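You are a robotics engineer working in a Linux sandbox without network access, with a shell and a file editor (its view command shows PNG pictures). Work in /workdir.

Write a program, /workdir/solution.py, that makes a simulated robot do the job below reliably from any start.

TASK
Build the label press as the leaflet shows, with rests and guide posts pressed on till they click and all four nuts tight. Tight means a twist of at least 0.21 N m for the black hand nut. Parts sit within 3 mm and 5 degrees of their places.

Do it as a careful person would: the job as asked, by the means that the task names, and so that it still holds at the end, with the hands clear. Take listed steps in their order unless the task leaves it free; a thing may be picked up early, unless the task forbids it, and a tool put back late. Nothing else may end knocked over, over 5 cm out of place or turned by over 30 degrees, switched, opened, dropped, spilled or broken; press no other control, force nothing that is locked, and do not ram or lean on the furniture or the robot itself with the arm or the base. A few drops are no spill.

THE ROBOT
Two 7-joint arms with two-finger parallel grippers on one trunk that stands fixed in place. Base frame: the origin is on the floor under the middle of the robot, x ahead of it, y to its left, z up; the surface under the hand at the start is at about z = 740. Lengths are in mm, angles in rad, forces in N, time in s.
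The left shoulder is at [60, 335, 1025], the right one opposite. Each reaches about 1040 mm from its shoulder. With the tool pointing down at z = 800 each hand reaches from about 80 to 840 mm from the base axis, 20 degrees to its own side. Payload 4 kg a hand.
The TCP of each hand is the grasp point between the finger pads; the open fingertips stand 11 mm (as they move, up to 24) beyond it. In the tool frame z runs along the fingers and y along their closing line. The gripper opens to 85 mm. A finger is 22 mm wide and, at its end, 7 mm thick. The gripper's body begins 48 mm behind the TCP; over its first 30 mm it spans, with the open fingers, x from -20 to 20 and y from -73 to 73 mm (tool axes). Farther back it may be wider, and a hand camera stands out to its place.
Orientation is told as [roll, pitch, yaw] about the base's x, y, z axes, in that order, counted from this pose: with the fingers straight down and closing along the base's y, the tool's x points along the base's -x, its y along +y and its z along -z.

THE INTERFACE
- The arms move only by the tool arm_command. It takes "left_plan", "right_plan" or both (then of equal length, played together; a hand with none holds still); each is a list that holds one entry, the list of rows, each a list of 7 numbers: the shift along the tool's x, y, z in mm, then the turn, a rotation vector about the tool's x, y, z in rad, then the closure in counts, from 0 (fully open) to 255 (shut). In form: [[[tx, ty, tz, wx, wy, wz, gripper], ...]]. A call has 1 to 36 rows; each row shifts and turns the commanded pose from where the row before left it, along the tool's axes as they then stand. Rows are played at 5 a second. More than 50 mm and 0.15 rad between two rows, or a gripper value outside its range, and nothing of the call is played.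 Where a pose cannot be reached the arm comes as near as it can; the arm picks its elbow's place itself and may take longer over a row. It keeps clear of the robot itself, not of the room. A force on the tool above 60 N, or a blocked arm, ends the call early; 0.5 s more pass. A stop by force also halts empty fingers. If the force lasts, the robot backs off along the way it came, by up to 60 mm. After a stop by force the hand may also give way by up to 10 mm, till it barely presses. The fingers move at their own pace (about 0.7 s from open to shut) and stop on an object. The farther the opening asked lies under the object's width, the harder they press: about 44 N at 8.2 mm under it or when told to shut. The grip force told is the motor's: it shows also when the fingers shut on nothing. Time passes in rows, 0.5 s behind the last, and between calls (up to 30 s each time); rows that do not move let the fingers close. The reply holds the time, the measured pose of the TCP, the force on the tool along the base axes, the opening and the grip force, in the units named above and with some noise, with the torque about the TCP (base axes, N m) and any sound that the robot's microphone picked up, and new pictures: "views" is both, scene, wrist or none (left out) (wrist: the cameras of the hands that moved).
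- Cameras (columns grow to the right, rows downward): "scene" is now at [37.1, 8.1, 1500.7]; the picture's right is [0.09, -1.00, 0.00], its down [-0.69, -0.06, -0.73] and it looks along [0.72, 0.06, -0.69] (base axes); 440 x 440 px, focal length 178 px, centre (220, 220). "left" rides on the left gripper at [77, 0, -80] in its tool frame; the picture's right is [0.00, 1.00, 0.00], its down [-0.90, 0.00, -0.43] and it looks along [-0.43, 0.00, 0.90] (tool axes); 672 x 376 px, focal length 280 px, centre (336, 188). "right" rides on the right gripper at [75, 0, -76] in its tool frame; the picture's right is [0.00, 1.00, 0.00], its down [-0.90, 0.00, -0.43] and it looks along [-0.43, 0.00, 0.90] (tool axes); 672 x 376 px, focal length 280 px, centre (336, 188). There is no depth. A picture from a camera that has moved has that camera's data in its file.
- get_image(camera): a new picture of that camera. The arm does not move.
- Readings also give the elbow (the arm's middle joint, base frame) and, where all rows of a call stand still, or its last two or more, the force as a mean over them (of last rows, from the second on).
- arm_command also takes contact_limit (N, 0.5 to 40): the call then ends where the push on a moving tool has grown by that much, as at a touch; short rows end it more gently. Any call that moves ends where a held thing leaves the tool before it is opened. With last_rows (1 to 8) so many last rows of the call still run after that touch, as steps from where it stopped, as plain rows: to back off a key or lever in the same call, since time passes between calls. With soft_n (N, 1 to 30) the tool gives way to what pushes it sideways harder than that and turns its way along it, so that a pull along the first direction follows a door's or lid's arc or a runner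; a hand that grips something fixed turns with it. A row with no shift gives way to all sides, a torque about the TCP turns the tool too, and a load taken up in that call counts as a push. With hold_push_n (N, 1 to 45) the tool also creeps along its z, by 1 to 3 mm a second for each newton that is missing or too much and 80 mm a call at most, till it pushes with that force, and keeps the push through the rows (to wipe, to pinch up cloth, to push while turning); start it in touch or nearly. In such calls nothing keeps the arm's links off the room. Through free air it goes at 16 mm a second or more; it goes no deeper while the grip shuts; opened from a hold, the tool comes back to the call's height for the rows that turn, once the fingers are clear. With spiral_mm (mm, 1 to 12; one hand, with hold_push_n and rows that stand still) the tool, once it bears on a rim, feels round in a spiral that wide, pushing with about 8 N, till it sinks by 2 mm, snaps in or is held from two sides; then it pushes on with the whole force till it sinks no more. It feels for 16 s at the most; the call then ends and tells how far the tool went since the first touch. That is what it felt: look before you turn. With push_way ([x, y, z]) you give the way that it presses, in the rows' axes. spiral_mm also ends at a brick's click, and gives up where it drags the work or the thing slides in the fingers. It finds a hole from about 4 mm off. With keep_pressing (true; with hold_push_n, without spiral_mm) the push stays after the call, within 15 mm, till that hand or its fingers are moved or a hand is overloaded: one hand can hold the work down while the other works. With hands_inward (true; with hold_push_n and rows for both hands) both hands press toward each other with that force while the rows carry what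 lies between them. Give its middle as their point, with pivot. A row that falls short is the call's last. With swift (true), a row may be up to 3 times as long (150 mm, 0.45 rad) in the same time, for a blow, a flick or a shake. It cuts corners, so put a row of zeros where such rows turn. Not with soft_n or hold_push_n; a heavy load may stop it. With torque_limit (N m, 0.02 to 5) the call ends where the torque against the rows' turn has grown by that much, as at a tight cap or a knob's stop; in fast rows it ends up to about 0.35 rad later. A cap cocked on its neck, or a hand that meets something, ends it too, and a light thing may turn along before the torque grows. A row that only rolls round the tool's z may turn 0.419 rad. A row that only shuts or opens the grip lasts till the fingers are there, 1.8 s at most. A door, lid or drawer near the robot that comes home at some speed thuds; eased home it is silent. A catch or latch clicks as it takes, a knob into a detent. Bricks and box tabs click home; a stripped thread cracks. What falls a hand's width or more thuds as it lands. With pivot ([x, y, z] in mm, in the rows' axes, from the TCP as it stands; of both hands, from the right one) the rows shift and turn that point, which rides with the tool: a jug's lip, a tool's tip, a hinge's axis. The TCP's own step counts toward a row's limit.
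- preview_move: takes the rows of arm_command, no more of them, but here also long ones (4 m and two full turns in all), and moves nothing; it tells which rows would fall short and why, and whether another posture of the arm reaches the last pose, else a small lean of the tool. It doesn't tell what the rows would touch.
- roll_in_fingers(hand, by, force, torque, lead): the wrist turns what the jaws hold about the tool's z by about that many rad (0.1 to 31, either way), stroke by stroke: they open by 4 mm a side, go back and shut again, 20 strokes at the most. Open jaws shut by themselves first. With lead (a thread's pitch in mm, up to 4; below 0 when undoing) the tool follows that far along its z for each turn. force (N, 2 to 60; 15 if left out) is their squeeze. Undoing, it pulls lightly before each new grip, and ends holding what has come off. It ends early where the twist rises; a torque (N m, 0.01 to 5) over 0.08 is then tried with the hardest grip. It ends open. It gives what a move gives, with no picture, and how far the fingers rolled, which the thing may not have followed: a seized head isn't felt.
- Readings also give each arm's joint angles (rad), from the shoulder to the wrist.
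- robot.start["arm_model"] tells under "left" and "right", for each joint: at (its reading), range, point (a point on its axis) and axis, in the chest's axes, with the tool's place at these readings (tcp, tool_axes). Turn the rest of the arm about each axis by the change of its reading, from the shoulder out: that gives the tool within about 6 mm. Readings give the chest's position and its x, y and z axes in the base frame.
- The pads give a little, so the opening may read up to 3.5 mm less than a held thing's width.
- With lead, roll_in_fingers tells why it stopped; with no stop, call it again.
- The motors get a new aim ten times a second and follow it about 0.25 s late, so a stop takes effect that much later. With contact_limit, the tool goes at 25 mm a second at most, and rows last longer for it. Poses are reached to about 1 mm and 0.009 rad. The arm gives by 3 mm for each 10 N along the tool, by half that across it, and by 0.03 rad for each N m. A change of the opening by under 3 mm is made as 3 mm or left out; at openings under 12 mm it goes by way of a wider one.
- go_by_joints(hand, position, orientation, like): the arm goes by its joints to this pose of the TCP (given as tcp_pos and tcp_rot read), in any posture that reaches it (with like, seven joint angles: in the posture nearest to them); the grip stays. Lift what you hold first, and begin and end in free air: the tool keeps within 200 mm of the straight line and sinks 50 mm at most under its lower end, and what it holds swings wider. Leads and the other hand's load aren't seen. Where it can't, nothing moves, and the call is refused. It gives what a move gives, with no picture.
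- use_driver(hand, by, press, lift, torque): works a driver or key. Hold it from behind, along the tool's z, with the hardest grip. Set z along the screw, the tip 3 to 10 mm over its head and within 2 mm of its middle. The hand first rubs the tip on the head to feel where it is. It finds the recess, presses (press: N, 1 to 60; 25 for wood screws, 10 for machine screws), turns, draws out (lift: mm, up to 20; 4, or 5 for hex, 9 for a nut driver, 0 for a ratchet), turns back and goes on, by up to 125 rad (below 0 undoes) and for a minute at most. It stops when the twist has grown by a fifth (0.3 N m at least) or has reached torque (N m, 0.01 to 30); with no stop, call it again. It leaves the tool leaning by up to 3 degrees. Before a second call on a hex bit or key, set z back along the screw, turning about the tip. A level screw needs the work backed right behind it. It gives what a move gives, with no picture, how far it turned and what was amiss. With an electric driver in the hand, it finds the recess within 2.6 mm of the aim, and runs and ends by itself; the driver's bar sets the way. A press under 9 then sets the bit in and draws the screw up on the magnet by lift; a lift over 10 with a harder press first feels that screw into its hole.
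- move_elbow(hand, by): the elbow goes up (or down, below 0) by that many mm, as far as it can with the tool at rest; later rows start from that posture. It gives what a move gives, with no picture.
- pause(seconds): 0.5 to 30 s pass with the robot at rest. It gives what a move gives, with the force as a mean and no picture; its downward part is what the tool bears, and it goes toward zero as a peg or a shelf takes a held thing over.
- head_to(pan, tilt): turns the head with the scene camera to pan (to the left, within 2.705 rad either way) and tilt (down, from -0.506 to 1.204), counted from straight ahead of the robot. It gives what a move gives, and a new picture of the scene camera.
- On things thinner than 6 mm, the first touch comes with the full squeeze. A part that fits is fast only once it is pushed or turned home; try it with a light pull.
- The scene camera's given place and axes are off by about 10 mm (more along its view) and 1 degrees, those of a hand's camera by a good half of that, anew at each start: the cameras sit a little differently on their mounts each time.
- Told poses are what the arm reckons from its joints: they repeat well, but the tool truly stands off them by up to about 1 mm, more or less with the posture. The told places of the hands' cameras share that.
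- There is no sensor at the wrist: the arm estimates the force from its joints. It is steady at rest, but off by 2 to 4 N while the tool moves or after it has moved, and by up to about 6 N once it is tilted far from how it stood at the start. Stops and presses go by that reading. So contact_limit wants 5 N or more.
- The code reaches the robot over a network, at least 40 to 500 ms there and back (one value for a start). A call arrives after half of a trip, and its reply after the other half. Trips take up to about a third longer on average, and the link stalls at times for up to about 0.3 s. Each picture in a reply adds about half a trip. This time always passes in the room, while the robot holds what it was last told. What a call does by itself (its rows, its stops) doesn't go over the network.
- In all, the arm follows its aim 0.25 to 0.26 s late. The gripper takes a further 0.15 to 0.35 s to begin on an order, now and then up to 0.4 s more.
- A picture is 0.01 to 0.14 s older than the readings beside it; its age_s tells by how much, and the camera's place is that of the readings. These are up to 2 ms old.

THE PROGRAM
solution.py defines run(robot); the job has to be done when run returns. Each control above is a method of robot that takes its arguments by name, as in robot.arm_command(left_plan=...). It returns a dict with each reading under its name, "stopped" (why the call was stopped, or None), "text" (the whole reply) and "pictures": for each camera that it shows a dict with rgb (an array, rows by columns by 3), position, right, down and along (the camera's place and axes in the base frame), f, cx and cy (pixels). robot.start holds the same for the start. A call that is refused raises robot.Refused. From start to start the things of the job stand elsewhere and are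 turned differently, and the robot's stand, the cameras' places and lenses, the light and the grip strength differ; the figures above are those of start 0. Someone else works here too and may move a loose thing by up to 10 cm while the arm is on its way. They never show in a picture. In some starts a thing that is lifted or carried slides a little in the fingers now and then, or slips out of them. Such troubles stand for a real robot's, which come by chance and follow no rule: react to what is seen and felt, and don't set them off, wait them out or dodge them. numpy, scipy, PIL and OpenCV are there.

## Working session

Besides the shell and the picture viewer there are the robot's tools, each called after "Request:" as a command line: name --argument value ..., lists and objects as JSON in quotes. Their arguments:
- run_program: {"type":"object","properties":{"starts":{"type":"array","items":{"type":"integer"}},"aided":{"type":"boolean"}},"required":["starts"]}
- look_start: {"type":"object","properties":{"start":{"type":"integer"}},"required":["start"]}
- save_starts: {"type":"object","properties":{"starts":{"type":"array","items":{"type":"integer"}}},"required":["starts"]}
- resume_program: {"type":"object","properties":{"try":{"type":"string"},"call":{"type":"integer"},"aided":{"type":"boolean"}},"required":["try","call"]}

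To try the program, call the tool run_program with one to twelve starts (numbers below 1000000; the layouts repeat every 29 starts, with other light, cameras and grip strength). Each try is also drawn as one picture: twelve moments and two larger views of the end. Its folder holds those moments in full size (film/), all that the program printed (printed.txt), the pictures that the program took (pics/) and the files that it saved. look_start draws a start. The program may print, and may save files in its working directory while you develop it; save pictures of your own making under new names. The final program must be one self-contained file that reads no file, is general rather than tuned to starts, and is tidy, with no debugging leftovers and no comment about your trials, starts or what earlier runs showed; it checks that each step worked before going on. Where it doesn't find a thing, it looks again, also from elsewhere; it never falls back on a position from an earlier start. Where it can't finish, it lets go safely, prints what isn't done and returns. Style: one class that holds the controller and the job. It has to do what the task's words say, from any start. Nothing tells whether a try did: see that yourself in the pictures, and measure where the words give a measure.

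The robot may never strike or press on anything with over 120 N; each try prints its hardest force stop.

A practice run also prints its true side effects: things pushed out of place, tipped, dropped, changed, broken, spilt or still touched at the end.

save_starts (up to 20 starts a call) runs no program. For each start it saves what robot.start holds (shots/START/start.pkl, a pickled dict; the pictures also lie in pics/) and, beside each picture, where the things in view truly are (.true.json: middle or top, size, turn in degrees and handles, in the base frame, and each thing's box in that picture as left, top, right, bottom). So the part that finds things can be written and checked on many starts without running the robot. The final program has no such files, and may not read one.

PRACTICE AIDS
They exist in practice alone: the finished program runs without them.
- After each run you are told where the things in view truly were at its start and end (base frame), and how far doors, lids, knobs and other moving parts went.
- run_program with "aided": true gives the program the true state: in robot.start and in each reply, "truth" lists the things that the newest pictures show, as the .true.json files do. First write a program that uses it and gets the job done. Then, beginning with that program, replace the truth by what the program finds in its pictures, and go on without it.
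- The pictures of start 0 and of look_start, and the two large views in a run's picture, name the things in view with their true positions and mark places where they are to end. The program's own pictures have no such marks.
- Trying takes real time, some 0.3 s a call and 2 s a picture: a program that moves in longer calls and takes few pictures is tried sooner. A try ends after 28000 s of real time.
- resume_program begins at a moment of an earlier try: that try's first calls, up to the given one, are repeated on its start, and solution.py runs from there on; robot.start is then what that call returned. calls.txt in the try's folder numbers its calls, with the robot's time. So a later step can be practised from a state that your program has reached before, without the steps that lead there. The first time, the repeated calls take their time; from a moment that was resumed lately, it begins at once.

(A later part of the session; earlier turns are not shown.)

```bash
cd /workdir && cat devwrap.py t1.py dev.py mkres.py tr.py lg.sh sm.sh; ls; ls runs
```

```text
# ================= development wrapper
import pickle as _pk, time as _time, os as _os, traceback as _tb
np.set_printoptions(precision=2,suppress=True,linewidth=200)
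_FORMS={f.name:f for f in PARTS}
def _fmt(a):
    if isinstance(a,(float,np.floating)): return '%.2f'%a
    if isinstance(a,np.ndarray) and a.shape==(4,4): return '<%.1f %.1f %.1f | %.1f %.1f %.1f>'%(*a[:3,3],*np.degrees(Rotation.from_matrix(a[:3,:3]).as_euler('xyz')))
    return str(a)
class Dev(PressBuilder):
    nview=0; ncall=0; KEEP=('aim','closure','mount','offset','board','board_home','nview','ncall')
    def note(self,*a):
        with open('log.txt','a') as f: f.write(' '.join(_fmt(x) for x in a)+'\n')
    def say(self,*a):
        self.note(*a); print(' '.join(_fmt(x) for x in a))
    def call(self,control,**k):
        s=super().call(control,**k); r=self.reading; self.ncall+=1
        hands=[h for h in SIDE if h+'_plan' in k or k.get('hand')==h] or list(SIDE)
        extra=[l for l in r['text'].split('\n') if not l.startswith(('left_','right_','chest','head','time_s','left joints','right joints'))]
        for h in hands:
            T=self.tool(h); n=len(k[h+'_plan'][0]) if h+'_plan' in k else control
            e=np.degrees(turn_of(T@inverse(self.aim[h])))
            self.note(f"  #{self.ncall} {r['time_s']} {h[0]} {n} {np.round(T[:3,3],1)} hd {np.degrees(heading_of(T)):.0f} err {np.round((T-self.aim[h])[:3,3],1)} {np.round(e,1)} F {r[h+'_force']} T {r[h+'_torque']} op {r[h+'_opening']}/{r[h+'_gripper_force']}",' '.join(extra)[:700])
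        return s
    def look(self,hand):
        v=super().look(hand); self.ncall+=1; self.nview+=1; v.n=self.nview; v.hand=hand; v.call=self.ncall
        _pk.dump(dict({k:x for k,x in vars(v).items() if k not in('image','tensor','masks')},rgb=self._rgb,board=self.board,world=[(p.form.name,p.frame) for p in self.loose()],fitted=[(p.form.name,p.place) for p in self.fitted()],held=getattr(self,'_held',None)),open(f'view_{self.nview}.pkl','wb'))
        self.note(f"  #{self.ncall} view {self.nview} {hand}")
        return v
    def take_in(self,view,*a,**k):
        was=[p.frame for p in self.parts]; super().take_in(view,*a,**k)
        ch=[(p.form.name.split()[-1],None if w is None else w[:2,3].round().tolist(),None if p.frame is None else p.frame[:2,3].round().tolist()) for p,w in zip(self.parts,was) if (w is None)!=(p.frame is None) or (w is not None and norm((w-p.frame)[:3,3])>6)]
        if ch: self.note('  take_in',' '.join(f'{n}:{a}->{b}' for n,a,b in ch))
    def pick(self,plan):
        t=plan.part.frame@plan.turn@plan.tool
        self.note('pick',plan.part.form.name,plan.part.frame,plan.hand,'cost',plan.cost,'w',plan.width,plan.opening,'hd %.0f lean %.0f'%(np.degrees(heading_of(t)),180-np.degrees(tilt_of(t))))
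        ok=super().pick(plan); self.note('picked',ok)
        if ok: self._held=(plan.part.form.name,plan.held)
        return ok
    def see_held(self,view,plan):
        was=view.tool@plan.held
        _pk.dump((plan.part.form.name,was),open(f'held_{view.n}.pkl','wb'))
        f=super().see_held(view,plan); H=flat(*was[:3,3],heading_of(view.tool))
        self.note('  held',f,'moved',(inverse(H)@f)[:3,3],np.degrees(H[:3,:3].T@turn_of(f@inverse(was))))
        return f
    def see_board(self,view,*a,**k):
        f=super().see_board(view,*a,**k); self.note('  board',f); return f
    def lower(self,hand,tool,*a,**k):
        left=super().lower(hand,tool,*a,**k); self.note('  lowered: left',left,'off',(self.tool(hand)-tool)[:2,3]); return left
    def save(self,i):
        D={k:getattr(self,k) for k in self.KEEP if hasattr(self,k)}
        D['parts']=[(p.form.name,{k:x for k,x in vars(p).items() if k!='form'}) for p in self.parts]
        _pk.dump(D,open(f'state_{i}.pkl','wb'))
    def load(self,D):
        D=dict(D); self.held=None; self.snapped=False
        if 'loose' in D: D['parts']=D.pop('loose')+D.pop('fitted')
        for k,x in D.items(): setattr(self,k,[SimpleNamespace(form=_FORMS[n],**d) for n,d in x] if k=='parts' else x)
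    def go(self,first=0,last=99):
        for i,(name,step) in enumerate(self.steps()):
            if first<=i<=last:
                self.save(i); self.note('=== step',i,name,'after call',self.ncall,'t',self.reading['time_s'])
                try: step()
                except Exception as e:
                    self.say('FAILED step',i,name,repr(e)); self.note(_tb.format_exc()); return False
        self.save(min(last,i)+1); self.say('done; calls',self.ncall,'t',self.reading['time_s']); return True
class _Spy:
    def __init__(self,robot): self._r=robot
    def __getattr__(self,k): return getattr(self._r,k)
    def get_image(self,camera):
        r=self._r.get_image(camera=camera); self.owner._rgb=r['pictures'][camera]['rgb']; return r
def dev(robot,state=None):
    spy=_Spy(robot)
    if state is not None:
        import base64
        D=_pk.loads(base64.b64decode(state))
        st=dict(robot.start); st['pictures']={h:dict(position=[0,0,0],right=[1,0,0],down=[0,1,0],along=[0,0,1]) for h in SIDE}; spy.start=st
    b=Dev(spy); spy.owner=b
    if state is not None: b.load(D)
    return b
def run(robot):
    dev(robot).go()
import pickle,os
for f in ['a_geom','b_shapes','c_parts','d_fit','e_find']:
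    if os.path.exists(f'/workdir/src/{f}.py'): exec(compile(open(f'/workdir/src/{f}.py').read(),f,'exec'))
np.set_printoptions(precision=2,suppress=True,linewidth=170)
R0=np.diag([-1.,1.,-1.])
def campose(pic):
    R=np.array([pic['right'],pic['down'],pic['along']]).T; u,_,vt=np.linalg.svd(R); return pose(pic['position'],u@vt)
def toolpose(last,hand): return pose(last[hand+'_tcp_pos'],Rotation.from_euler('xyz',last[hand+'_tcp_rot']).as_matrix()@R0)
def mount(hand,start=0):
    st=pickle.load(open(f'/workdir/shots/{start}/start.pkl','rb')); return inverse(toolpose(st,hand))@campose(st['pictures'][hand])
def mkview(pic,last,hand,fix=np.eye(4)):
    R=np.array([pic['right'],pic['down'],pic['along']]).T; u,_,vt=np.linalg.svd(R)
    told=pose(pic['position'],u@vt)
    tool=toolpose(last,hand) if hand+'_tcp_pos' in last else told@inverse(mount(hand))
    return SimpleNamespace(rgb=pic['rgb'],image=cv2.GaussianBlur(pic['rgb'].astype(np.float32),(0,0),0.6),told=told,camera=told@fix,f=pic['f'],centre=np.array([pic['cx'],pic['cy']])-0.5,tool=tool,opening=last.get(hand+'_opening',85),grain=4.0,hand=hand,tensor=None,masks=None)
def lv(d,n,hand,fix=np.eye(4)):
    p=pickle.load(open(f'/workdir/runs/{d}/pic_{n}.pkl','rb')); return mkview(p['pic'],p['last'],hand,fix)
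def draw(view,items,sc=2,others=(),crop=None,grip=False):
    im=cv2.resize(np.ascontiguousarray(view.rgb[...,::-1]),None,fx=sc,fy=sc,interpolation=cv2.INTER_CUBIC)
    allp=[]
    for form,frame in items:
        m=match_edges(view,form,frame,others,1.5)
        if not len(m.points): continue
        px=project(view,carry(frame,m.points)); allp.append(px)
        for p,w,o in zip(px,m.weights,m.offsets):
            cv2.circle(im,tuple(((p+0.5)*sc*16-8).astype(int)),16,(255,0,255) if w>0 and abs(o)<1 else (0,0,255),-1,cv2.LINE_AA,4)
    if grip:
        for b in gripper_shape(view.opening).boxes[1:]:
            e=np.vstack([rectangle(*b[:4],b[4],step=1),rectangle(*b[:4],b[5],step=1),uprights(*b,step=1)])
            for p in project(view,carry(view.tool,e[:,:3])):
                if abs(p).max()<2000: cv2.circle(im,tuple(((p+0.5)*sc).astype(int)),0,(0,255,255),-1)
    if crop and allp:
        p=np.vstack(allp)*sc; c=(p.min(0)+p.max(0))/2; r=max(p.max(0)-p.min(0))/2+15
        M=np.array([[crop/2/r,0,crop/2-c[0]*crop/2/r],[0,crop/2/r,crop/2-c[1]*crop/2/r]])
        im=cv2.warpAffine(im,M,(crop,crop),flags=cv2.INTER_LINEAR)
    elif crop: im=np.zeros((crop,crop,3),np.uint8)
    return im
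def sheet(ims,cols,name='/workdir/v/a.png'):
    ims=list(ims)
    while len(ims)%cols: ims.append(ims[0]*0)
    cv2.imwrite(name,np.vstack([np.hstack(ims[i:i+cols]) for i in range(0,len(ims),cols)]))
_line=line
def frozen(build):
    """keeps the sample counts of the first build"""
    counts=[]
    def run(D):
        global line
        i=[0]
        def ln(a,b,weight=1.0,painted=False,step=3.0):
            if i[0]>=len(counts): counts.append(len(_line(a,b,weight,painted,step)))
            n=counts[i[0]]; i[0]+=1
            return _line(a,b,weight,painted,norm(np.array(b,float)-a)/n)
        line=ln
        try: return build(D)
        finally: line=_line
    return run

import glob,json
def views_of(run):
    d=f'/workdir/runs/{run}'
    pngs=[p for p in sorted(glob.glob(d+'/pics/*.png')) if not os.path.basename(p).startswith('000_')]
    return d,pngs
def rv(run,n):
    d,pngs=views_of(run)
    D=pickle.load(open(f'{d}/view_{n}.pkl','rb'))
    rgb=D['rgb'] if 'rgb' in D else np.ascontiguousarray(cv2.imread(pngs[n-1])[...,::-1])
    D['rgb']=rgb
    D.update(image=cv2.GaussianBlur(rgb.astype(np.float32),(0,0),0.6),tensor=None,masks=None)
    return SimpleNamespace(**D)
def raw(v,sc=1,label=None):
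    im=cv2.resize(np.ascontiguousarray(v.rgb[...,::-1]),None,fx=sc,fy=sc,interpolation=cv2.INTER_CUBIC if sc>1 else cv2.INTER_AREA)
    cv2.putText(im,str(label if label is not None else v.n),(5,15),0,0.5,(0,255,255),1)
    return im

def offline(run,i):
    """the controller with a saved state and no robot"""
    G={}; exec(compile(open('/workdir/solution.py').read(),'solution.py','exec'),G)
    b=G['Dev'].__new__(G['Dev']); b.load(pickle.load(open(f'/workdir/runs/{run}/state_{i}.pkl','rb'))); b.note=lambda *a: print(*[G['_fmt'](x) for x in a])
    return SimpleNamespace(**G),b
FORMS={f.name:f for f in PARTS}
def zoom(v,point,r,size=400,items=()):
    c=project(v,np.array(point,float)); k=size/2/r
    M=np.array([[k,0,size/2-k*c[0]],[0,k,size/2-k*c[1]]])
    im=cv2.warpAffine(np.ascontiguousarray(v.rgb[...,::-1]),M,(size,size),flags=cv2.INTER_CUBIC)
    for form,F in items:
        e,px,n=visible_edges(v,form,F)
        for p in px: cv2.circle(im,tuple(((p*k+M[:,2])*16).astype(int)),14,(255,255,0),-1,cv2.LINE_AA,4)
    cv2.putText(im,str(v.n),(5,15),0,0.5,(0,255,255),1)
    return im
def held_of(run,n):
    name,F=pickle.load(open(f'/workdir/runs/{run}/held_{n}.pkl','rb')); return FORMS[name],F
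# usage: mkres.py RUN STEP [LAST]  -> t_res.py with the state embedded; prints the call to resume from
import sys,base64,pickle
run,i=sys.argv[1],int(sys.argv[2]); last=sys.argv[3] if len(sys.argv)>3 else 99
raw=open(f'/workdir/runs/{run}/state_{i}.pkl','rb').read()
body=open(sys.argv[4]).read() if len(sys.argv)>4 else f'    b.go({i},{last})\n'
open('/workdir/t_res.py','w').write(f"def run(robot):\n    b=dev(robot,{base64.b64encode(raw)!r})\n"+body)
print('resume',run,'call',pickle.loads(raw)['ncall'])
from dev import *
def truth(start):
    out=[]
    for f in glob.glob(f'/workdir/shots/{start%29}/pics/*.true.json'):
        d=json.load(open(f)); d=d if isinstance(d,list) else d['things']
        for t in d:
            if t['name'] in FORMS and not any(n==t['name'] and norm(np.array(t['centre'][:2])-c)<3 for n,c,_ in out):
                F=flat(*t['centre'][:2],TABLE,rad(t['yaw']+90))
                if 'screen' in t['name']: F=F@pose((-17,0,0))
                out.append((t['name'],np.array(t['centre'][:2]),F))
    return [(FORMS[n],F) for n,_,F in out]
def nviews(run): return sorted(int(p.split('_')[-1][:-4]) for p in glob.glob(f'/workdir/runs/{run}/view_*.pkl'))
#!/bin/bash
# compact log: lg.sh RUN  (drops plain moves)
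sed -e "s/the force on the tool changed by as much as was asked; the commanded pose now lies on the row's line, as far along as the tool got/CONTACT/" -e 's/ T \[[^]]*\]//' /workdir/runs/$1/log.txt | grep -v '^    \|^  File\|^Traceback'
#!/bin/bash
# sm.sh RUN : one line per step
./lg.sh $1 | awk '/^===/{printf "\n%s %s:",$3,$5; } /^pick /{printf " [%s %s]",$3,$(NF-9)} /^picked False/{printf " MISS"} /  held/{s=$0; sub(/.*moved /,"",s); sub(/\].*/,"]",s); gsub(/ +/," ",s); printf " h%s",s} /lowered/{printf " L%s",$3} /^felt/{printf " F%s",$2} /^rolled/{printf " R%s%s",$2,substr($3,1,1)} /^check/{s=$0; sub(/^check [a-z ]*/,"",s); sub(/\].*/,"]",s); gsub(/ +/," ",s); printf " C%s",s} /  board </{b=$2" "$3} /heard/{s=$0; sub(/.*heard: /,"",s); printf " <%s>",substr(s,1,5)} /FAILED/{printf " FAILED"} /^check/{printf " B%s",b} END{print ""}'
body.txt
build.sh
cal0L.npy
dev.py
devwrap.py
e1.py
e2.py
e3.py
fix0.pkl
fix7.pkl
geo.py
lg.sh
lib0.py
lib1.py
m1.py
m10.py
m11.py
m12.py
m13.py
m14.py
m15.py
m16.py
m17.py
m18.py
m2.py
m3.py
m4.py
m5.py
m6.py
m7.py
m8.py
m9.pkl
m9.py
mk.sh
mkres.py
mont.py
pics
runs
shots
sm.sh
solution.py
src
src_v1
src_v2
start0
t1.py
t_res.py
tab.py
tr.py
v
002_start1
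004_start0
005_start0
006_start0
007_start0
007_start13
007_start17
007_start20
007_start27
007_start8
008_start0
009_start0
010_start0
011_start0
012_start0
013_start0
014_start0
015_start0
016_start1
016_start10
016_start11
016_start12
016_start14
016_start2
016_start3
016_start4
016_start5
016_start6
016_start7
016_start9
```

```bash
cd /workdir && ls runs/016_start5 | grep -v 'pkl' ; ./sm.sh 016_start5; ./sm.sh 016_start11; cat runs/016_start5/printed.txt | head -30
```

```text
calls.txt
film
film.png
log.txt
pics
printed.txt
solution.py

0 ready:
1 after:
2 after: [guide left] h[-0.1 0.47 -0.05] L-0.06 [strip left] h[-0.78 0.47 -0.31] L-0.35 [guide left] h[-0.32 -0.73 0.08] L0.30
3 platen: [platen right] h[-0.32 -0.29 -0.94] L1.00 C0.97 [ 0.16 0.24 -0.58] B<605.4 0.0
4 rubber: [rubber left] h[ 0.02 -1.06 -0.34] L1.17 <snap > F-0.43 C0.86 [-0.98 -0.54 -0.13] B<603.9 1.2
5 rubber: [rubber left] h[ 0.32 -0.54 -0.28] L-0.14 <snap > F-1.54 C0.85 [-1.08 -0.15 -0.03] B<602.0 1.0
6 guide: [guide right] h[-0.21 -0.11 -0.18] L2.13 <snap > F-0.47 C0.97 [-0.6 0.07 0.04] B<601.6 -2.0
7 guide: [guide left] h[-0.06 -1.14 0.25] L12.24 <snap > F0.54 C0.88 [-0.61 0.56 -0.67] B<600.3 -1.8
8 bearing: [bearing right] h[-0.46 -0.26 -1.08] L1.39 C1.00 [0.96 1.16 0.62] B<601.0 -2.3
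9 bearing: [bearing right] h[-0.3 -0.55 -0.64] L46.82 F1.92 C1.00 [ 1.3 -0.8 0.26] B<600.7 -1.2
10 bar: [bar right] h[-0.7 0.26 -1.42] L-0.61 C0.95 [-0.82 -0.03 -1.36] B<602.0 -1.8
11 bearing: [bearing right] h[-0.39 0.63 -0.57] L-0.19 C0.95 [ 1.02 -0.03 -0.55] B<600.3 -2.4
12 bearing: [bearing right] h[-1.07 0.62 -1.03] L-0.48 C0.96 [-0.11 0.52 -1. ] B<601.1 -1.6
13 hand: [hand right] h[-0.49 -0.27 -0.45] L1.15 R15.53F R15.18F R7.33T R0.28T C0.86 [-0.59 -0.31 -0.6 ] B<601.3 -2.3
14 hand: [hand right] h[-0.1 -0.54 0.09] L-0.50 [hand left] h[-0.42 -0.14 -0.01] L3.06 R15.36F R15.36F R7.05T R0.04T C0.91 [ 0.72 0.64 -1.45] B<601.3 -3.5
15 screen: [screen left] h[-0.07 -0.88 -0.05] L-0.08 C0.95 [0.32 0.11 0.32] B<601.6 -2.2
16 strip: [strip left] h[ 0.59 -1.1 -0.24] L0.07 C1.00 [ 0.22 -1.16 0.12] B<601.0 -2.7
17 hand: [hand right] h[-0.46 0.35 -0.23] L3.81 R15.53F R15.36F R10.38T R0.02T C0.96 [-1.2 -0.3 -0.93] B<601.4 -2.4
18 hand: [hand right] h[-0.27 0.74 -0.25] L-0.36 [hand left] h[-0.68 -0.14 -0.13] L5.29 R15.36F R15.18F R7.16T R0.02T C0.94 [-0.93 0.4 -0.05] B<600.8 -1.9

0 ready:
1 after:
2 after: [strip right] h[-1.3 0.54 -1.16] L-0.99 [guide left] h[-0.32 0.21 -0.27] L-0.39 [guide left] h[ 0.08 0.59 -0.15] L-0.24
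3 platen: [platen left] h[-0.41 1.12 -0.12] L1.35 C0.97 [0.69 0.56 0.85] B<604.9 -0.1
4 rubber: [rubber left] h[-0.41 0.24 -0.02] L1.97 <snap > F-1.83 C0.82 [-1.6 0.28 -0.03] B<605.4 0.4
5 rubber: [rubber left] h[-0.6 1.68 -0.05] L1.17 <snap > F-2.83 C0.69 [-1.16 0.25 -0.17] B<600.9 1.7
6 guide: [guide right] h[ 0.13 0.4 -0.5 ] L2.42 F2.22 h[-0.21 -0.11 -0.24] L12.46 <snap > F0.56 C0.91 [-0.42 0.05 0.12] B<596.6 0.1
7 guide: [guide left] h[-0.57 0.72 -0.06] L1.21 <snap > F-0.19 C0.95 [-0.97 0.45 -0.83] B<599.9 1.7
8 bearing: [bearing right] h[-0.41 0.35 -0.35] L1.37 C0.97 [-0.79 0.59 -0.63] B<597.9 2.4
9 bearing: [bearing right] h[-0.19 0.26 -0.46] L-0.04 C0.96 [-0.1 0.44 -0.98] B<598.7 2.3
10 bar: [bar right] h[-0.55 0.1 -0.8 ] L0.19 C0.93 [-0.87 -0.12 -2.05] B<599.3 2.6
11 bearing: [bearing right] h[-0.04 0.26 -0.93] L0.60 C0.96 [ 0.89 -0.37 -0.74] B<596.8 2.4
12 bearing: [bearing right] h[-0.32 0.25 -0.76] L-0.23 C0.99 [1.09 0.54 0.49] B<597.2 2.2
13 hand: [hand right] h[-0.23 0.51 -0.55] L3.10 R15.53F R15.18F R7.33T R0.02T C0.91 [-0.21 -0.27 -1.2 ] B<598.3 2.2
14 hand: [hand left] h[ 0.72 -0.6 -0.48] L-0.40 [hand left] h[-0.07 0.13 -0.33] L4.51 R15.53F R15.36F R6.88T R0.51T C0.88 [ 0.49 -0.11 0.44] B<599.3 1.7
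15 screen: [screen left] h[ 0.1 1.3 -0.28] L14.22 F-1.28 C0.95 [-0.98 0.37 0.19] B<600.4 2.1
16 strip: [strip right] h[ 0.63 0.42 -0.59] L-0.43 C0.99 [0.3 0.01 1.04] B<597.1 2.8
17 hand: [hand right] h[ 0.01 0.32 -0.4 ] L4.82 R15.36F R15.36F R7.33T R0.02T C0.95 [-0.95 -0.46 -0.46] B<597.1 2.6
18 hand: [hand right] h[ 0.05 1.07 -0.33] L-0.60 [hand left] h[-0.11 1.15 -0.43] L4.45 R15.36F R15.01F R7.61T R0.02T C0.95 [-1.18 0.34 -0.96] B<598.9 1.3
done; calls 369 t 1541.10
```

```bash
cd /workdir && ./lg.sh 016_start5 | sed -n '1,140p' | cut -c1-260
```

```text
=== step 0 getting ready after call 0 t 0.00
  #1 7.7 l go_by_joints [559.9 399.6 949.9] hd -0 err [ 138.9  215.4 -130.5] [-39.2   0.1 175.5] F [0.6, -2.0, 0.2] op 85.2/0.0 
  #2 15.1 r go_by_joints [ 559.4 -400.2  950.6] hd -0 err [  43.5 -229.2  -86.2] [-38.8   0.  175.7] F [0.3, 0.2, -0.8] op 85.2/0.1 
=== step 1 survey after call 2 t 15.10
  #3 18.6 l 14 [737.9   9.7 950.6] hd -15 err [ 0.6  0.4 -0.2] [ 0.   0.4 -0. ] F [0.5, 1.0, -0.2] op 85.2/0.1 
  #4 view 1 left
  #5 23.4 l 11 [748.2  59.  860.7] hd -70 err [ 0.8  0.6 -0.3] [-0.3  0.5  0.3] F [0.8, -0.3, 2.0] op 85.2/0.0 
  #6 view 2 left
  #7 28.2 l 16 [723.4   0.6 862.8] hd 20 err [0.7 0.4 0.6] [-0.1  0.3  0.2] F [-0.1, 1.1, 0.5] op 85.2/0.1 
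  #8 view 3 left
  #9 32.1 l 12 [733.3  34.3 857.3] hd -30 err [0.6 0.9 0.3] [-0.1  0.1  0.1] F [-1.6, -2.2, 0.8] op 85.2/0.1 
  #10 view 4 left
  #11 35.8 l 10 [750.7  39.8 847.6] hd -20 err [0.2 0.8 0.3] [ 0.1  0.5 -0. ] F [-2.4, 0.0, 0.2] op 85.2/0.0 
  #12 view 5 left
  #13 39.6 l 11 [568.7  72.6 926.3] hd -20 err [0.5 0.5 1. ] [-0.2  0.1  0.4] F [1.1, -0.1, 1.6] op 85.2/0.0 
  #14 view 6 left
  take_in platen:None->[589.0, 214.0] post:None->[548.0, 105.0] post:None->[587.0, -122.0] rest:None->[618.0, 310.0]
  #15 44.4 l 10 [585.6 361.2 925.6] hd 0 err [-0.4  0.7  0.3] [-0.4  0.1  0. ] F [1.8, -1.6, 0.0] op 85.2/0.0 
  #16 view 7 left
  take_in rest:None->[675.0, 435.0]
  #17 48.5 l 8 [775.6 331.5 925.1] hd 0 err [-0.4  1.  -0.2] [-0.3  0.2  0.1] F [-2.3, -1.4, 0.5] op 85.2/0.0 
  #18 view 8 left
  take_in screen:None->[765.0, 292.0]
  #19 52.4 l 9 [559.5 400.4 950.4] hd 0 err [-0.5  0.4  0.4] [-0.3  0.1  0.2] F [2.2, -0.3, -0.2] op 85.2/0.1 
  #20 55.9 r 14 [737.8  -8.4 950.7] hd 15 err [ 0.3  0.3 -0.6] [-0.1 -0.1 -0.2] F [1.0, -1.9, 0.6] op 85.2/0.1 
  #21 view 9 right
  #22 60.9 r 11 [747.4  -7.5 860.7] hd 70 err [ 0.7 -0.3 -0.5] [ 0.2  0.  -0. ] F [-0.4, -1.7, 1.0] op 85.2/0.1 
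  #23 view 10 right
  #24 65.5 r 16 [723.1  49.4 862.6] hd -20 err [0.2 0.3 0.1] [-0.  -0.3  0.2] F [-0.3, 0.1, 0.6] op 85.2/0.0 
  #25 view 11 right
  #26 69.3 r 12 [714.4   4.5 856.7] hd 30 err [ 0.4 -0.9 -0.6] [ 0.  -0.  -0.2] F [0.0, 1.4, 1.3] op 85.2/0.1 
  #27 view 12 right
  #28 72.7 r 10 [752.   10.7 847.3] hd 20 err [0.9 0.3 0.1] [-0.1 -0.3 -0.1] F [-0.9, 0.0, 0.7] op 85.2/0.1 
  #29 view 13 right
  #30 76.8 r 12 [569.  -71.4 925.6] hd 20 err [ 0.6  0.1 -0.2] [ 0.1 -0.3  0.1] F [0.7, -0.6, -1.9] op 85.2/0.0 
  #31 view 14 right
  take_in block:None->[764.0, -246.0] block:None->[736.0, -187.0] nut:None->[714.0, -316.0] nut:None->[581.0, -302.0] nut:None->[630.0, -181.0]
  #32 81.2 r 10 [ 586.3 -360.7  925.3] hd -0 err [-0.1 -0.7 -0.5] [ 0.2 -0.3 -0.1] F [0.8, -1.1, -0.7] op 85.2/0.0 
  #33 view 15 right
  take_in top:None->[735.0, -422.0] nut:None->[624.0, -359.0]
  #34 84.7 r 8 [ 776.8 -329.8  925.6] hd -0 err [ 0.4  0.2 -0.2] [ 0.2 -0.3 -0.1] F [0.3, -0.3, 0.3] op 85.2/0.1 
  #35 view 16 right
  take_in bar:None->[898.0, -271.0] top:None->[787.0, -322.0]
=== step 2 draw after call 35 t 84.70
pick white guide post <548.3 105.6 740.0 | -0.0 0.0 0.0> left cost 0.99 w 19 35 hd -30 lean 25
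  #36 90.0 r 9 [ 560.7 -399.4  950.2] hd -0 err [0.7 0.6 0.2] [ 0.1 -0.1 -0.1] F [0.6, 0.0, 0.4] op 85.2/0.1 
  #37 93.5 l 14 [544.5 108.6 847.2] hd -30 err [0.1 0.7 1. ] [-0.2  0.2  0.3] F [-0.7, 0.1, 2.0] op 85.2/0.1 
  #38 view 17 left
  take_in strip:None->[604.0, 14.0]
  #39 95.8 l 4 [542.9 107.5 811.1] hd -30 err [-0.8 -0.6 -0.1] [-0.  -0.  -0.2] F [-0.2, -0.9, 1.6] op 35.3/0.1 
  #40 98.7 l 11 [543.6 108.8 771. ] hd -30 err [-0.1  0.7 -0.2] [-0.  -0.  -0.2] F [-0.4, -0.9, 2.9] op 35.3/0.0 
  #41 100.2 l 1 [543.6 108.8 771. ] hd -30 err [-0.1  0.7 -0.2] [-0.  -0.  -0.2] F [-0.4, -0.9, 2.9] op 18.3/29.7 
picked True
  #42 104.0 l 15 [539.6 325.6 787. ] hd -0 err [-0.4  0.   1. ] [-0.1 -0.2  0.1] F [1.7, -0.4, 2.0] op 18.3/29.9 
  #43 view 18 left
  held <544.6 325.5 756.0 | -0.1 -0.2 0.1> moved [-0.1   0.47 -0.05] [ 0.  0. -0.]
  #44 105.6 l 3 [539.6 325.9 777.5] hd -0 err [-0.5  0.8  0.4] [-0.1 -0.2  0.1] F [-0.2, 0.5, 2.7] op 18.3/29.4 
  #45 107.9 l 8 [540.5 325.1 771. ] hd -0 err [0.4 0.  1.4] [0.  0.1 0. ] F [-0.8, -1.0, 6.6] op 18.3/30.0 
  lowered: left -0.06 off [0.38 0.  ]
  #46 109.8 l 1 [540.4 325.3 771. ] hd -0 err [0.3 0.2 1.4] [0.  0.2 0.1] F [1.3, -1.1, 2.5] op 34.7/0.1 
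  #47 111.5 l 5 [540.6 324.6 844.6] hd -0 err [ 0.5 -0.5  0. ] [-0.1  0.2  0.1] F [0.7, -1.0, -0.8] op 34.7/0.0 
pick brass strip <603.8 14.3 740.0 | -0.0 0.0 8.3> left cost 9.63 w 19 35 hd -82 lean 25
  #48 117.6 l 20 [603.2  18.1 842.6] hd -82 err [ 0.1 -0.7 -1.4] [-0.   0.2 -0.2] F [0.7, -0.3, 2.7] op 85.2/0.1 
  #49 view 19 left
  #50 120.1 l 4 [602.4  18.4 809.1] hd -82 err [-0.3  0.   0.2] [ 0.  -0.1  0.1] F [0.2, -0.6, 1.5] op 34.4/0.0 
  #51 123.2 l 12 [602.8  18.3 769.2] hd -82 err [ 0.1 -0.1  0.3] [ 0.  -0.1  0.1] F [1.4, 0.1, 3.1] op 34.4/0.1 
  #52 124.5 l 1 [602.9  18.4 769.4] hd -82 err [0.2 0.  0.5] [ 0.  -0.1  0.1] F [2.3, 0.5, 3.4] op 18.9/35.8 
picked True
  #53 132.1 l 34 [594.7 445.8 785.8] hd 90 err [-0.1  0.3  1.3] [ 0.  -0.1 -0.1] F [-1.4, 0.4, -0.8] op 18.9/35.3 
  #54 view 20 left
  held <594.5 449.6 755.9 | -0.0 -0.1 -0.0> moved [-0.78  0.47 -0.31] [-0.    0.    0.11]
  #55 133.8 l 3 [595.2 446.7 777.5] hd 90 err [-0.1  0.5  1.6] [-0.1 -0.1 -0. ] F [-1.2, -0.7, -1.3] op 18.9/35.5 
  #56 136.0 l 8 [595.8 445.8 769.5] hd 90 err [ 0.5 -0.4  1.1] [-0.1 -0.1  0.1] F [-0.5, -0.3, 1.6] op 18.9/36.7 
  lowered: left -0.35 off [ 0.53 -0.43]
  #57 137.4 l 1 [595.5 445.7 768.3] hd 90 err [ 0.2 -0.5 -0.1] [ 0.5 -0.1  0.1] F [-0.6, 0.3, 0.2] op 34.4/0.0 
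  #58 139.1 l 5 [595.2 445.  843.2] hd 90 err [-0.1 -1.2 -0.2] [ 0.5  0.2 -0. ] F [-2.5, -0.2, -0.9] op 34.4/0.0 
pick white guide post <586.1 -121.8 740.0 | -0.0 -0.0 0.0> left cost 0.95 w 19 35 hd -45 lean 25
  #59 146.5 l 28 [ 583.1 -119.2  842.8] hd -45 err [ 0.2 -0.6 -3.4] [0.5 0.1 0.1] F [-0.4, 1.6, 3.6] op 84.9/0.1 
  #60 view 21 left
  #61 148.9 l 4 [ 582.1 -119.4  811.8] hd -45 err [-0.2 -0.4  0.6] [ 0.1  0.1 -0. ] F [0.3, 1.1, 2.4] op 34.4/0.1 
  #62 152.0 l 12 [ 582.  -118.8  770.7] hd -45 err [-0.3  0.2 -0.5] [ 0.1  0.1 -0. ] F [0.0, 0.6, 2.1] op 34.4/0.1 
  #63 153.6 l 1 [ 582.1 -118.8  771. ] hd -45 err [-0.2  0.2 -0.2] [-0.5  0.   0. ] F [-1.0, 1.2, 0.8] op 18.9/33.6 
picked True
  #64 156.5 l 11 [ 565.3 -196.3  786. ] hd -45 err [-1.2  0.3  0. ] [-0.4 -0.2  0. ] F [1.2, -0.4, 1.2] op 18.9/33.0 
  #65 view 22 left
  held <568.1 -200.2 755.1 | -0.2 -0.4 -45.0> moved [-0.32 -0.73  0.08] [-0.  0.  0.]
  #66 158.1 l 3 [ 566.1 -196.5  776.8] hd -45 err [-1.2 -0.2 -0.1] [-0.4 -0.2  0. ] F [0.4, 0.1, 2.6] op 18.9/33.6 
  #67 160.2 l 7 [ 567.9 -196.4  771.2] hd -45 err [ 0.6 -0.1  1.8] [ 0.1 -0.1 -0. ] F [-0.9, 0.2, 4.9] op 18.9/33.3 
  lowered: left 0.30 off [ 0.62 -0.07]
  #68 161.8 l 1 [ 567.5 -196.1  769.1] hd -45 err [ 0.2  0.2 -0.3] [0.2 0.2 0. ] F [1.3, 0.2, 1.4] op 34.7/0.2 
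  #69 163.5 l 5 [ 567.6 -196.6  844.9] hd -45 err [ 0.3 -0.3  0.5] [0.1 0.1 0. ] F [1.6, -0.6, 0.5] op 34.7/0.1 
  #70 168.9 l 18 [723.4 134.9 871.2] hd -18 err [ 1.2 -0.7  0.8] [0.2 0.3 0. ] F [0.2, 0.4, 1.3] op 85.2/0.0 
  #71 view 23 left
  board share 0.99 361.70
  board <790.8 24.6 765.6 | 0.1 -0.0 -3.1>
  #72 171.2 l 4 [722.7 135.2 835.5] hd -18 err [ 0.5  0.1 -0.2] [ 0.1  0.1 -0.2] F [0.2, 1.2, 1.7] op 23.6/0.1 
  #73 174.1 l 11 [722.8 135.3 796. ] hd -18 err [0.6 0.2 0.3] [-0.3 -0.4 -0.1] F [-0.9, 0.0, 1.0] op 23.6/0.1 
  #74 177.8 r 15 [711.8 -78.3 870.4] hd 27 err [0.7 0.8 0. ] [-0.1 -0.   0.1] F [0.3, -1.2, 0.8] op 85.2/0.1 
  #75 view 24 right
  board share 0.93 362.20
  board <790.2 24.8 764.6 | -0.0 0.0 -3.3>
  #76 180.2 r 4 [710.  -78.9 833.9] hd 26 err [-0.2 -0.4 -0.7] [ 0.  -0.1 -0.2] F [0.8, -0.5, 0.1] op 23.9/0.0 
  #77 183.1 r 11 [711.2 -79.1 794.6] hd 27 err [ 1.  -0.6 -0. ] [-0.1 -0.   0.3] F [1.7, -1.6, 0.1] op 23.9/0.0 
  #78 184.6 l 1 [722.7 135.5 795.9] hd -18 err [0.5 0.4 0.2] [-0.3 -0.4 -0.1] F [1.0, 0.9, 1.2] op 9.9/38.9 
  #78 184.6 r 1 [710.9 -78.1 794.9] hd 27 err [0.7 0.4 0.3] [0.  0.  0.4] F [0.6, -0.2, 0.0] op 9.9/38.7 
  #79 190.7 l 27 [529.8 106.9 795.8] hd -15 err [2.1 0.7 0.1] [-0.2 -0.7  0.1] F [3.8, 1.2, 4.2] op 9.9/38.1 
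  #79 190.7 r 27 [ 530.9 -108.4  795.6] hd 30 err [ 2.9 -0.6  1. ] [ 0.3 -0.4 -0.2] F [3.5, -0.6, 1.3] op 9.9/38.7 
  #80 192.0 l 1 [528.  105.9 794.8] hd -15 err [ 0.3 -0.3 -0.9] [-0.2 -0.2 -0. ] F [0.6, -1.0, 0.8] op 23.6/0.1 
  #80 192.0 r 1 [ 528.9 -108.3  794.6] hd 30 err [ 0.9 -0.5 -0. ] [-0.2  0.  -0.3] F [0.6, -1.6, 0.1] op 23.6/0.0 
  #81 193.5 l 4 [527.2 106.7 870.6] hd -15 err [-0.5  0.5 -0.1] [-0.3 -0.1 -0.1] F [0.8, -0.8, 0.4] op 23.6/0.1 
  #81 193.5 r 4 [ 529.  -107.6  870.4] hd 30 err [1.  0.2 0.8] [-0.2  0.  -0.3] F [-1.6, -0.9, -0.6] op 23.6/0.0 
=== step 3 white platen after call 81 t 193.50
pick white platen <589.0 214.5 740.0 | -0.0 -0.0 4.0> right cost 9.02 w 56 72 hd 94 lean 25
  #82 197.1 l 14 [560.2 400.8 948.8] hd -0 err [ 0.2  0.8 -1.2] [-0.4 -0.2 -0.1] F [-0.9, -1.7, -0.1] op 23.6/0.1 
  #83 201.4 r 18 [590.7 212.  840.1] hd 94 err [1.5 0.1 0.3] [-0.  -0.1 -0.2] F [0.1, -2.3, 0.4] op 85.2/0.1 
  #84 view 25 right
  #85 203.3 r 4 [589.4 212.  804.3] hd 94 err [-0.6  0.1 -0.3] [-0.  -0.1  0. ] F [0.2, -2.5, 1.5] op 71.9/0.1 
  #86 206.3 r 11 [590.8 211.3 764.6] hd 94 err [ 0.8 -0.6  0. ] [-0.   0.5  0.1] F [0.7, -2.0, 0.6] op 71.9/0.1 
  #87 207.6 r 1 [590.8 211.3 764.7] hd 94 err [ 0.8 -0.6  0.1] [-0.   0.4  0.1] F [-0.1, -1.8, 1.0] op 56.1/34.5 
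picked True
  #88 211.5 r 16 [573.9  -3.8 809.4] hd 90 err [ 1.1 -0.6  0.5] [0.1 0.2 0.3] F [-0.5, -2.1, -0.3] op 56.1/34.2 
  #89 view 26 right
  held <573.3 -0.8 783.6 | 0.1 0.2 0.3> moved [-0.32 -0.29 -0.94] [-0.   -0.   -0.01]
  board share 0.90 148.50
  board <605.2 -0.3 764.4 | 0.1 -0.1 0.2>
  #90 213.2 r 3 [576.   -3.5 799.1] hd 90 err [ 0.3 -0.2 -0.6] [ 0.1  0.3 -0. ] F [-1.9, -2.8, 0.3] op 56.1/34.0 
  #91 215.7 r 9 [575.9  -2.7 791.2] hd 90 err [0.2 0.6 2.5] [-0.1 -0.1  0.1] F [0.7, -4.3, 3.1] op 56.1/34.5 
  lowered: left 1.00 off [0.21 0.64]
  #92 217.0 r 1 [575.3  -2.7 789. ] hd 90 err [-0.4  0.6  0.3] [-0.1 -0.1 -0. ] F [0.5, -3.3, -0.6] op 63.9/0.0 
  #93 218.8 r 5 [575.3  -3.  864. ] hd 90 err [-0.4  0.3  0.3] [-0.1 -0.2  0. ] F [0.1, -3.2, -0.5] op 63.9/0.1 
  #94 220.1 r 1 [575.4  -3.1 864.2] hd 90 err [-0.3  0.2  0.5] [-0.1 -0.2  0. ] F [0.3, -2.9, -0.4] op 84.9/0.0 
  #95 view 27 right
  board share 0.99 247.50
  board <605.4 0.0 764.6 | 0.1 0.0 0.2>
check white platen 0.97 [ 0.16  0.24 -0.58] [-0.63  0.15 -0.01]
=== step 4 red rubber rest after call 95 t 220.10
pick red rubber rest <619.0 311.2 740.0 | -0.0 -0.0 0.0> left cost 0.83 w 18 34 hd 0 lean 25
  #96 225.1 r 19 [ 557.2 -398.8  952.3] hd -0 err [-2.8  1.2  2.3] [-0.  -0.2 -0.2] F [0.7, 1.1, 0.0] op 84.9/0.0 
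  #97 227.6 l 9 [614.2 311.7 843.2] hd -0 err [-0.3  0.5 -1. ] [-0.4 -0.3 -0.1] F [-1.1, -1.2, 0.3] op 85.2/0.0 
  #98 view 28 left
```

View /workdir/runs/016_start5/film.png

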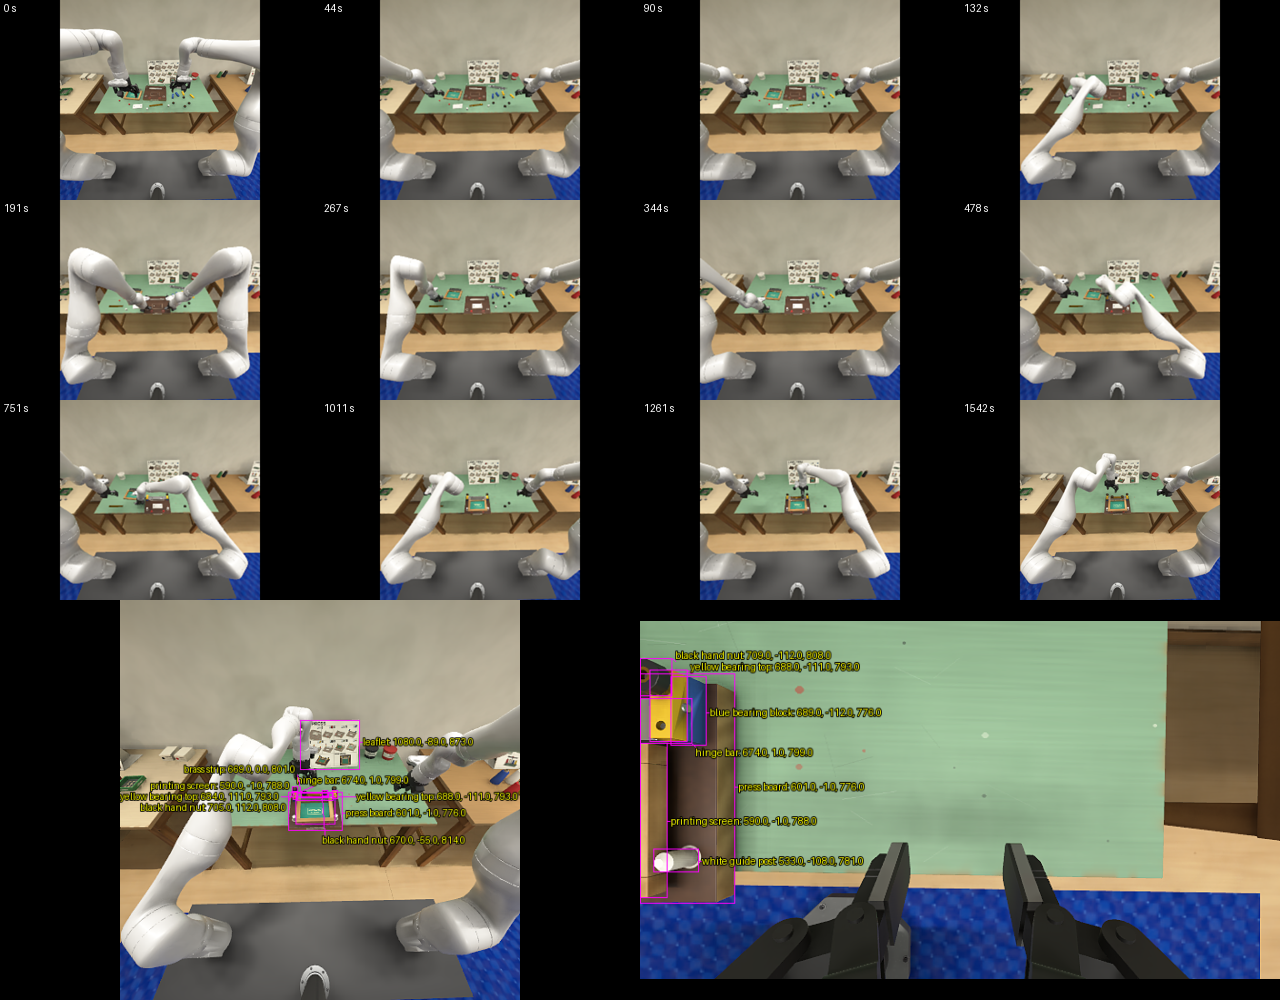

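```bash
cd /workdir && grep -h "left the tool" runs/016_*/log.txt | cut -c1-420; echo; ./lg.sh 016_start5 | grep -A22 '=== step 13' | cut -c1-420
```

```text
  #77 181.6 l 16 [573.2 178.  820.4] hd -79 err [  1.5 176.3  10.8] [-0.2  0.2 10.3] F [0.8, 1.8, 1.7] T [-0.33, 0.0, -0.03] op 46.3/0.0 stopped in row 7 (left hand): the held thing left the tool; the commanded pose is now the measured one
  #180 406.2 r 22 [ 772.2 -321.5  859.8] hd 12 err [  76.6 -440.1    6.5] [ 0. -0. 12.] F [0.7, 1.4, -1.3] T [-0.11, -0.22, -0.06] op 12.2/0.0 stopped in row 5 (right hand): the held thing left the tool; the commanded pose is now the measured one
  #339 1233.2 r 27 [662.7 197.1 783.1] hd 45 err [-3.8  0.4 -1. ] [0.1 0.1 0. ] F [-2.1, 1.1, 0.5] T [-0.27, -0.18, 0.16] op 20.0/0.1 stopped in row 26 (right hand): the held thing left the tool; the commanded pose is now the measured one
  #201 449.0 r 30 [ 703.  -169.6  854.4] hd 7 err [  16.5 -278.3    7.9] [ -0.1  -0.4 -80.3] F [0.7, -0.2, 1.9] T [-0.21, 0.47, 0.08] op 56.5/0.0 stopped in row 14 (right hand): the held thing left the tool; the commanded pose is now the measured one

=== step 13 black hand nut after call 221 t 513.00
pick black hand nut <629.2 -180.6 740.0 | -0.0 0.0 -0.0> right cost 4.12 w 29.50 45.50 hd 15 lean 0
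  #222 517.6 r 17 [ 629.3 -180.8  842.4] hd 15 err [ 0.1 -0.2  0.1] [ 0.2  0.2 -0.1] F [1.3, -1.1, 2.4] op 84.9/0.0 
  #223 view 55 right
  #224 519.5 r 4 [ 630.6 -180.8  808. ] hd 15 err [0.8 0.2 0.8] [-0.4 -0.2 -0.1] F [1.0, 0.6, -0.4] op 45.0/0.0 
  #225 522.7 r 12 [ 628.2 -181.3  766. ] hd 16 err [-1.6 -0.3 -1.2] [0.1 0.  0.5] F [0.3, -0.4, 2.2] op 45.0/0.0 
  #226 524.7 r 1 [ 628.3 -181.3  766.3] hd 15 err [-1.5 -0.3 -0.9] [0.1 0.  0.4] F [0.4, -0.5, 2.3] op 29.4/38.7 
picked True
  #227 528.2 r 14 [ 706.3 -112.   848.8] hd 16 err [-1.   0.4 -0.5] [0.  0.1 0.1] F [0.5, -1.3, 0.8] op 29.4/38.2 
  #228 view 56 right
  held <707.4 -112.0 822.0 | 0.1 0.1 16.0> moved [-0.49 -0.27 -0.45] [-0.   -0.01 -0.  ]
  board share 0.68 500.60
  board <601.8 -1.8 765.5 | 0.1 -1.0 1.2>
  #229 529.8 r 2 [ 708.4 -112.   842.9] hd 16 err [ 0.1 -0.4  0.4] [0.  0.1 0. ] F [0.3, -1.3, 0.5] op 29.4/37.9 
  #230 532.5 r 10 [ 707.9 -112.5  833.6] hd 16 err [-0.4 -0.9  2.6] [0.2 0.2 0.1] F [-0.8, -2.5, 5.5] op 29.4/37.3 
  lowered: left 1.15 off [-0.44 -0.92]
  #231 596.9 r roll_in_fingers [ 708.  -112.7  831.4] hd -153 err [-0.3 -1.1  0.4] [   0.3    0.3 -169.5] F [0.5, -1.0, 0.8] op 44.3/0.1 fingers rolled: 15.533 strokes: 6
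  #232 600.1 r 8 [ 708.  -113.2  830.8] hd 6 err [ 0.  -0.5 -0.6] [0.3 0.  0.1] F [2.4, -0.2, -0.5] op 44.3/0.0 
rolled 15.53 False left 2.85
  #233 601.4 r 3 [ 707.7 -112.   830.5] hd 16 err [-0.3  0.7 -0.5] [ 0.2  0.3 -0.2] F [0.5, -1.0, 0.4] op 44.3/0.0 
  #234 665.5 r roll_in_fingers [ 708.9 -111.6  827.9] hd -134 err [ 0.9  1.1 -3.1] [   0.2   -0.1 -150.4] F [0.4, -1.0, 1.2] op 44.3/0.1 fingers rolled: 15.184 strokes: 6
  #235 668.2 r 7 [ 708.2 -111.7  827.5] hd -5 err [-0.7 -0.1 -0.4] [ 0.2 -0.   0. ] F [-0.7, -1.3, 0.7] op 44.3/0.0 
rolled 15.18 False left -0.45
```

```bash
cd /workdir && for s in 2 3; do ./lg.sh 016_start$s | grep 'roll_in\|^rolled\|^picked\|=== step 1[3-9]' | tail -24 | cut -c1-330; done; cat src/b_shapes.py | head -5; cat m15.py
```

```text
picked True
picked True
picked True
picked True
picked True
picked True
picked True
picked True
picked True
picked True
=== step 13 black hand nut after call 226 t 468.40
picked True
  #236 550.6 r roll_in_fingers [ 706.3 -112.2  831.1] hd -146 err [ 0.3 -0.2 -2.7] [  -0.3    0.7 -160.1] F [-0.8, -1.4, 2.3] op 44.4/0.1 fingers rolled: 15.359 strokes: 6
rolled 15.36 False left 3.52
  #239 618.0 r roll_in_fingers [ 705.8 -112.3  825.9] hd -136 err [-0.5 -0.1 -4.1] [  -0.5   -0.5 -150.3] F [-1.7, -1.5, 1.7] op 44.4/0.0 fingers rolled: 15.184 strokes: 6
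rolled 15.18 False left -1.18
  #242 665.6 r roll_in_fingers [ 706.  -111.8  828.7] hd -8 err [ 0.2  0.5 -1.3] [  0.   -0.6 -22.5] F [-0.6, -1.2, 1.5] op 44.4/0.2 fingers rolled: 7.33 strokes: 5 stopped: the twist at the wrist rose to the torque asked for
rolled 7.33 True left 3.02
  #245 753.3 r roll_in_fingers [ 705.6 -112.4  830. ] hd -24 err [-0.4 -0.6  0. ] [  0.4   0.1 -38.4] F [-2.0, -3.1, 0.4] op 45.1/0.1 fingers rolled: 9.111 strokes: 10 stopped: the twist at the wrist rose to the torque asked for
rolled 9.11 True left 2.22
  #248 788.4 r roll_in_fingers [ 705.  -111.5  829.6] hd -77 err [-0.6  0.9 -0.4] [  0.1  -0.3 -91.5] F [-1.2, -2.2, 2.3] op 44.4/0.0 fingers rolled: 4.677 strokes: 4 stopped: the twist at the wrist rose to the torque asked for
rolled 4.68 True left 2.32
  #251 868.6 r roll_in_fingers [ 705.1 -112.5  829. ] hd -17 err [ 0.1 -1.  -1. ] [ -0.1   0.3 -30.7] F [-1.2, -1.7, -0.3] op 44.4/0.0 fingers rolled: 9.879 strokes: 9
rolled 9.88 False left 0.92
picked True
picked True
picked True
picked False
picked False
picked True
picked True
picked True
picked True
picked True
=== step 13 black hand nut after call 226 t 505.70
picked True
  #236 587.8 r roll_in_fingers [702.4 -95.8 831.3] hd -147 err [-1.8  0.3  0.2] [   0.8   -0.4 -160.1] F [0.6, 0.8, 0.1] op 43.9/0.2 fingers rolled: 15.359 strokes: 6
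rolled 15.36 False left 3.20
  #239 654.4 r roll_in_fingers [703.4 -96.2 830.2] hd -136 err [ 1.  -0.4 -0.9] [   0.6    0.3 -149.7] F [0.5, 0.8, 1.6] op 44.9/0.0 fingers rolled: 15.184 strokes: 6
rolled 15.18 False left 1.70
  #242 701.0 r roll_in_fingers [703.  -96.  829.3] hd -16 err [-0.4  0.2 -1.8] [ -0.5   0.1 -29.2] F [0.7, -0.7, 2.8] op 44.4/0.0 fingers rolled: 7.784 strokes: 5 stopped: the twist at the wrist rose to the torque asked for
rolled 7.78 True left 1.40
  #245 738.9 r roll_in_fingers [703.5 -96.6 830.5] hd 27 err [ 0.5 -0.6 -0.6] [ 0.2 -0.2 14. ] F [0.2, -0.3, 1.9] op 43.9/0.0 fingers rolled: 2.618 strokes: 5 stopped: the twist at the wrist rose to the torque asked for
rolled 2.62 True left 2.50
  #248 783.3 r roll_in_fingers [703.7 -96.9 831.3] hd -50 err [ 0.2 -0.3  0.2] [  0.1   0.3 -63.6] F [-0.1, 0.2, 2.3] op 44.4/0.0 fingers rolled: 3.997 strokes: 6 stopped: the twist at the wrist rose to the torque asked for
rolled 4.00 True left 3.60
  #251 823.1 r roll_in_fingers [703.9 -96.5 829.7] hd 7 err [ 0.2  0.4 -1.4] [-0.   0.3 -6.8] F [0.1, 0.0, 1.9] op 43.7/0.1 fingers rolled: 3.124 strokes: 5 stopped: the twist at the wrist rose to the torque asked for
rolled 3.12 True left 1.80
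# ---------------------------------------------------------------- shapes
# An edge sample is a row [x, y, z, tangent (3), painted, weight, wall], where wall is how far
# along z its twin edge lies. Boxes are (x0, x1, y0, y1, z0, z1), rods (x, y, radius, z0, z1).

def line(a, b, weight=1.0, painted=False, wall=0.0, step=3.0):
from tr import *
import sys
ims=[]
for s in (1,2,3,4,5,6,7,9,10,11,12,14):
    run=f'016_start{s}'; T=truth(s); row=[]
    for n in (6,7,8,14,15,16):
        v=rv(run,n)
        for f,F in T:
            oth=[(BOARD,v.board)]+[(g,G) for g,G in T if G is not F]
            if not shows_whole(v,f,F,oth): continue
            G,sh,_=refit(v,f,F,5,oth); cs=colour_share(v,f,G,oth)
            pk=colour_peaks(v,f,pose((0,0,TABLE)),TABLE+f.face,[(BOARD,v.board)])
            d=min([norm((p-F)[:2,3]) for p in pk],default=99)
            if sh<0.8 or cs<0.25 or d>6+0.15*radius_of(f):
                row.append(f'v{n} {f.name.split()[-1]} sh{sh:.2f} c{cs:.2f} d{d:.0f}')
                im=zoom(v,F[:3,3],max(22,1.3*radius_of(f)),220,[(f,G)]); cv2.putText(im,f's{s}',(5,35),0,0.5,(0,255,255),1); ims.append(im)
    print(s,len(T),row,flush=True)
sheet(ims[:30],6)
```

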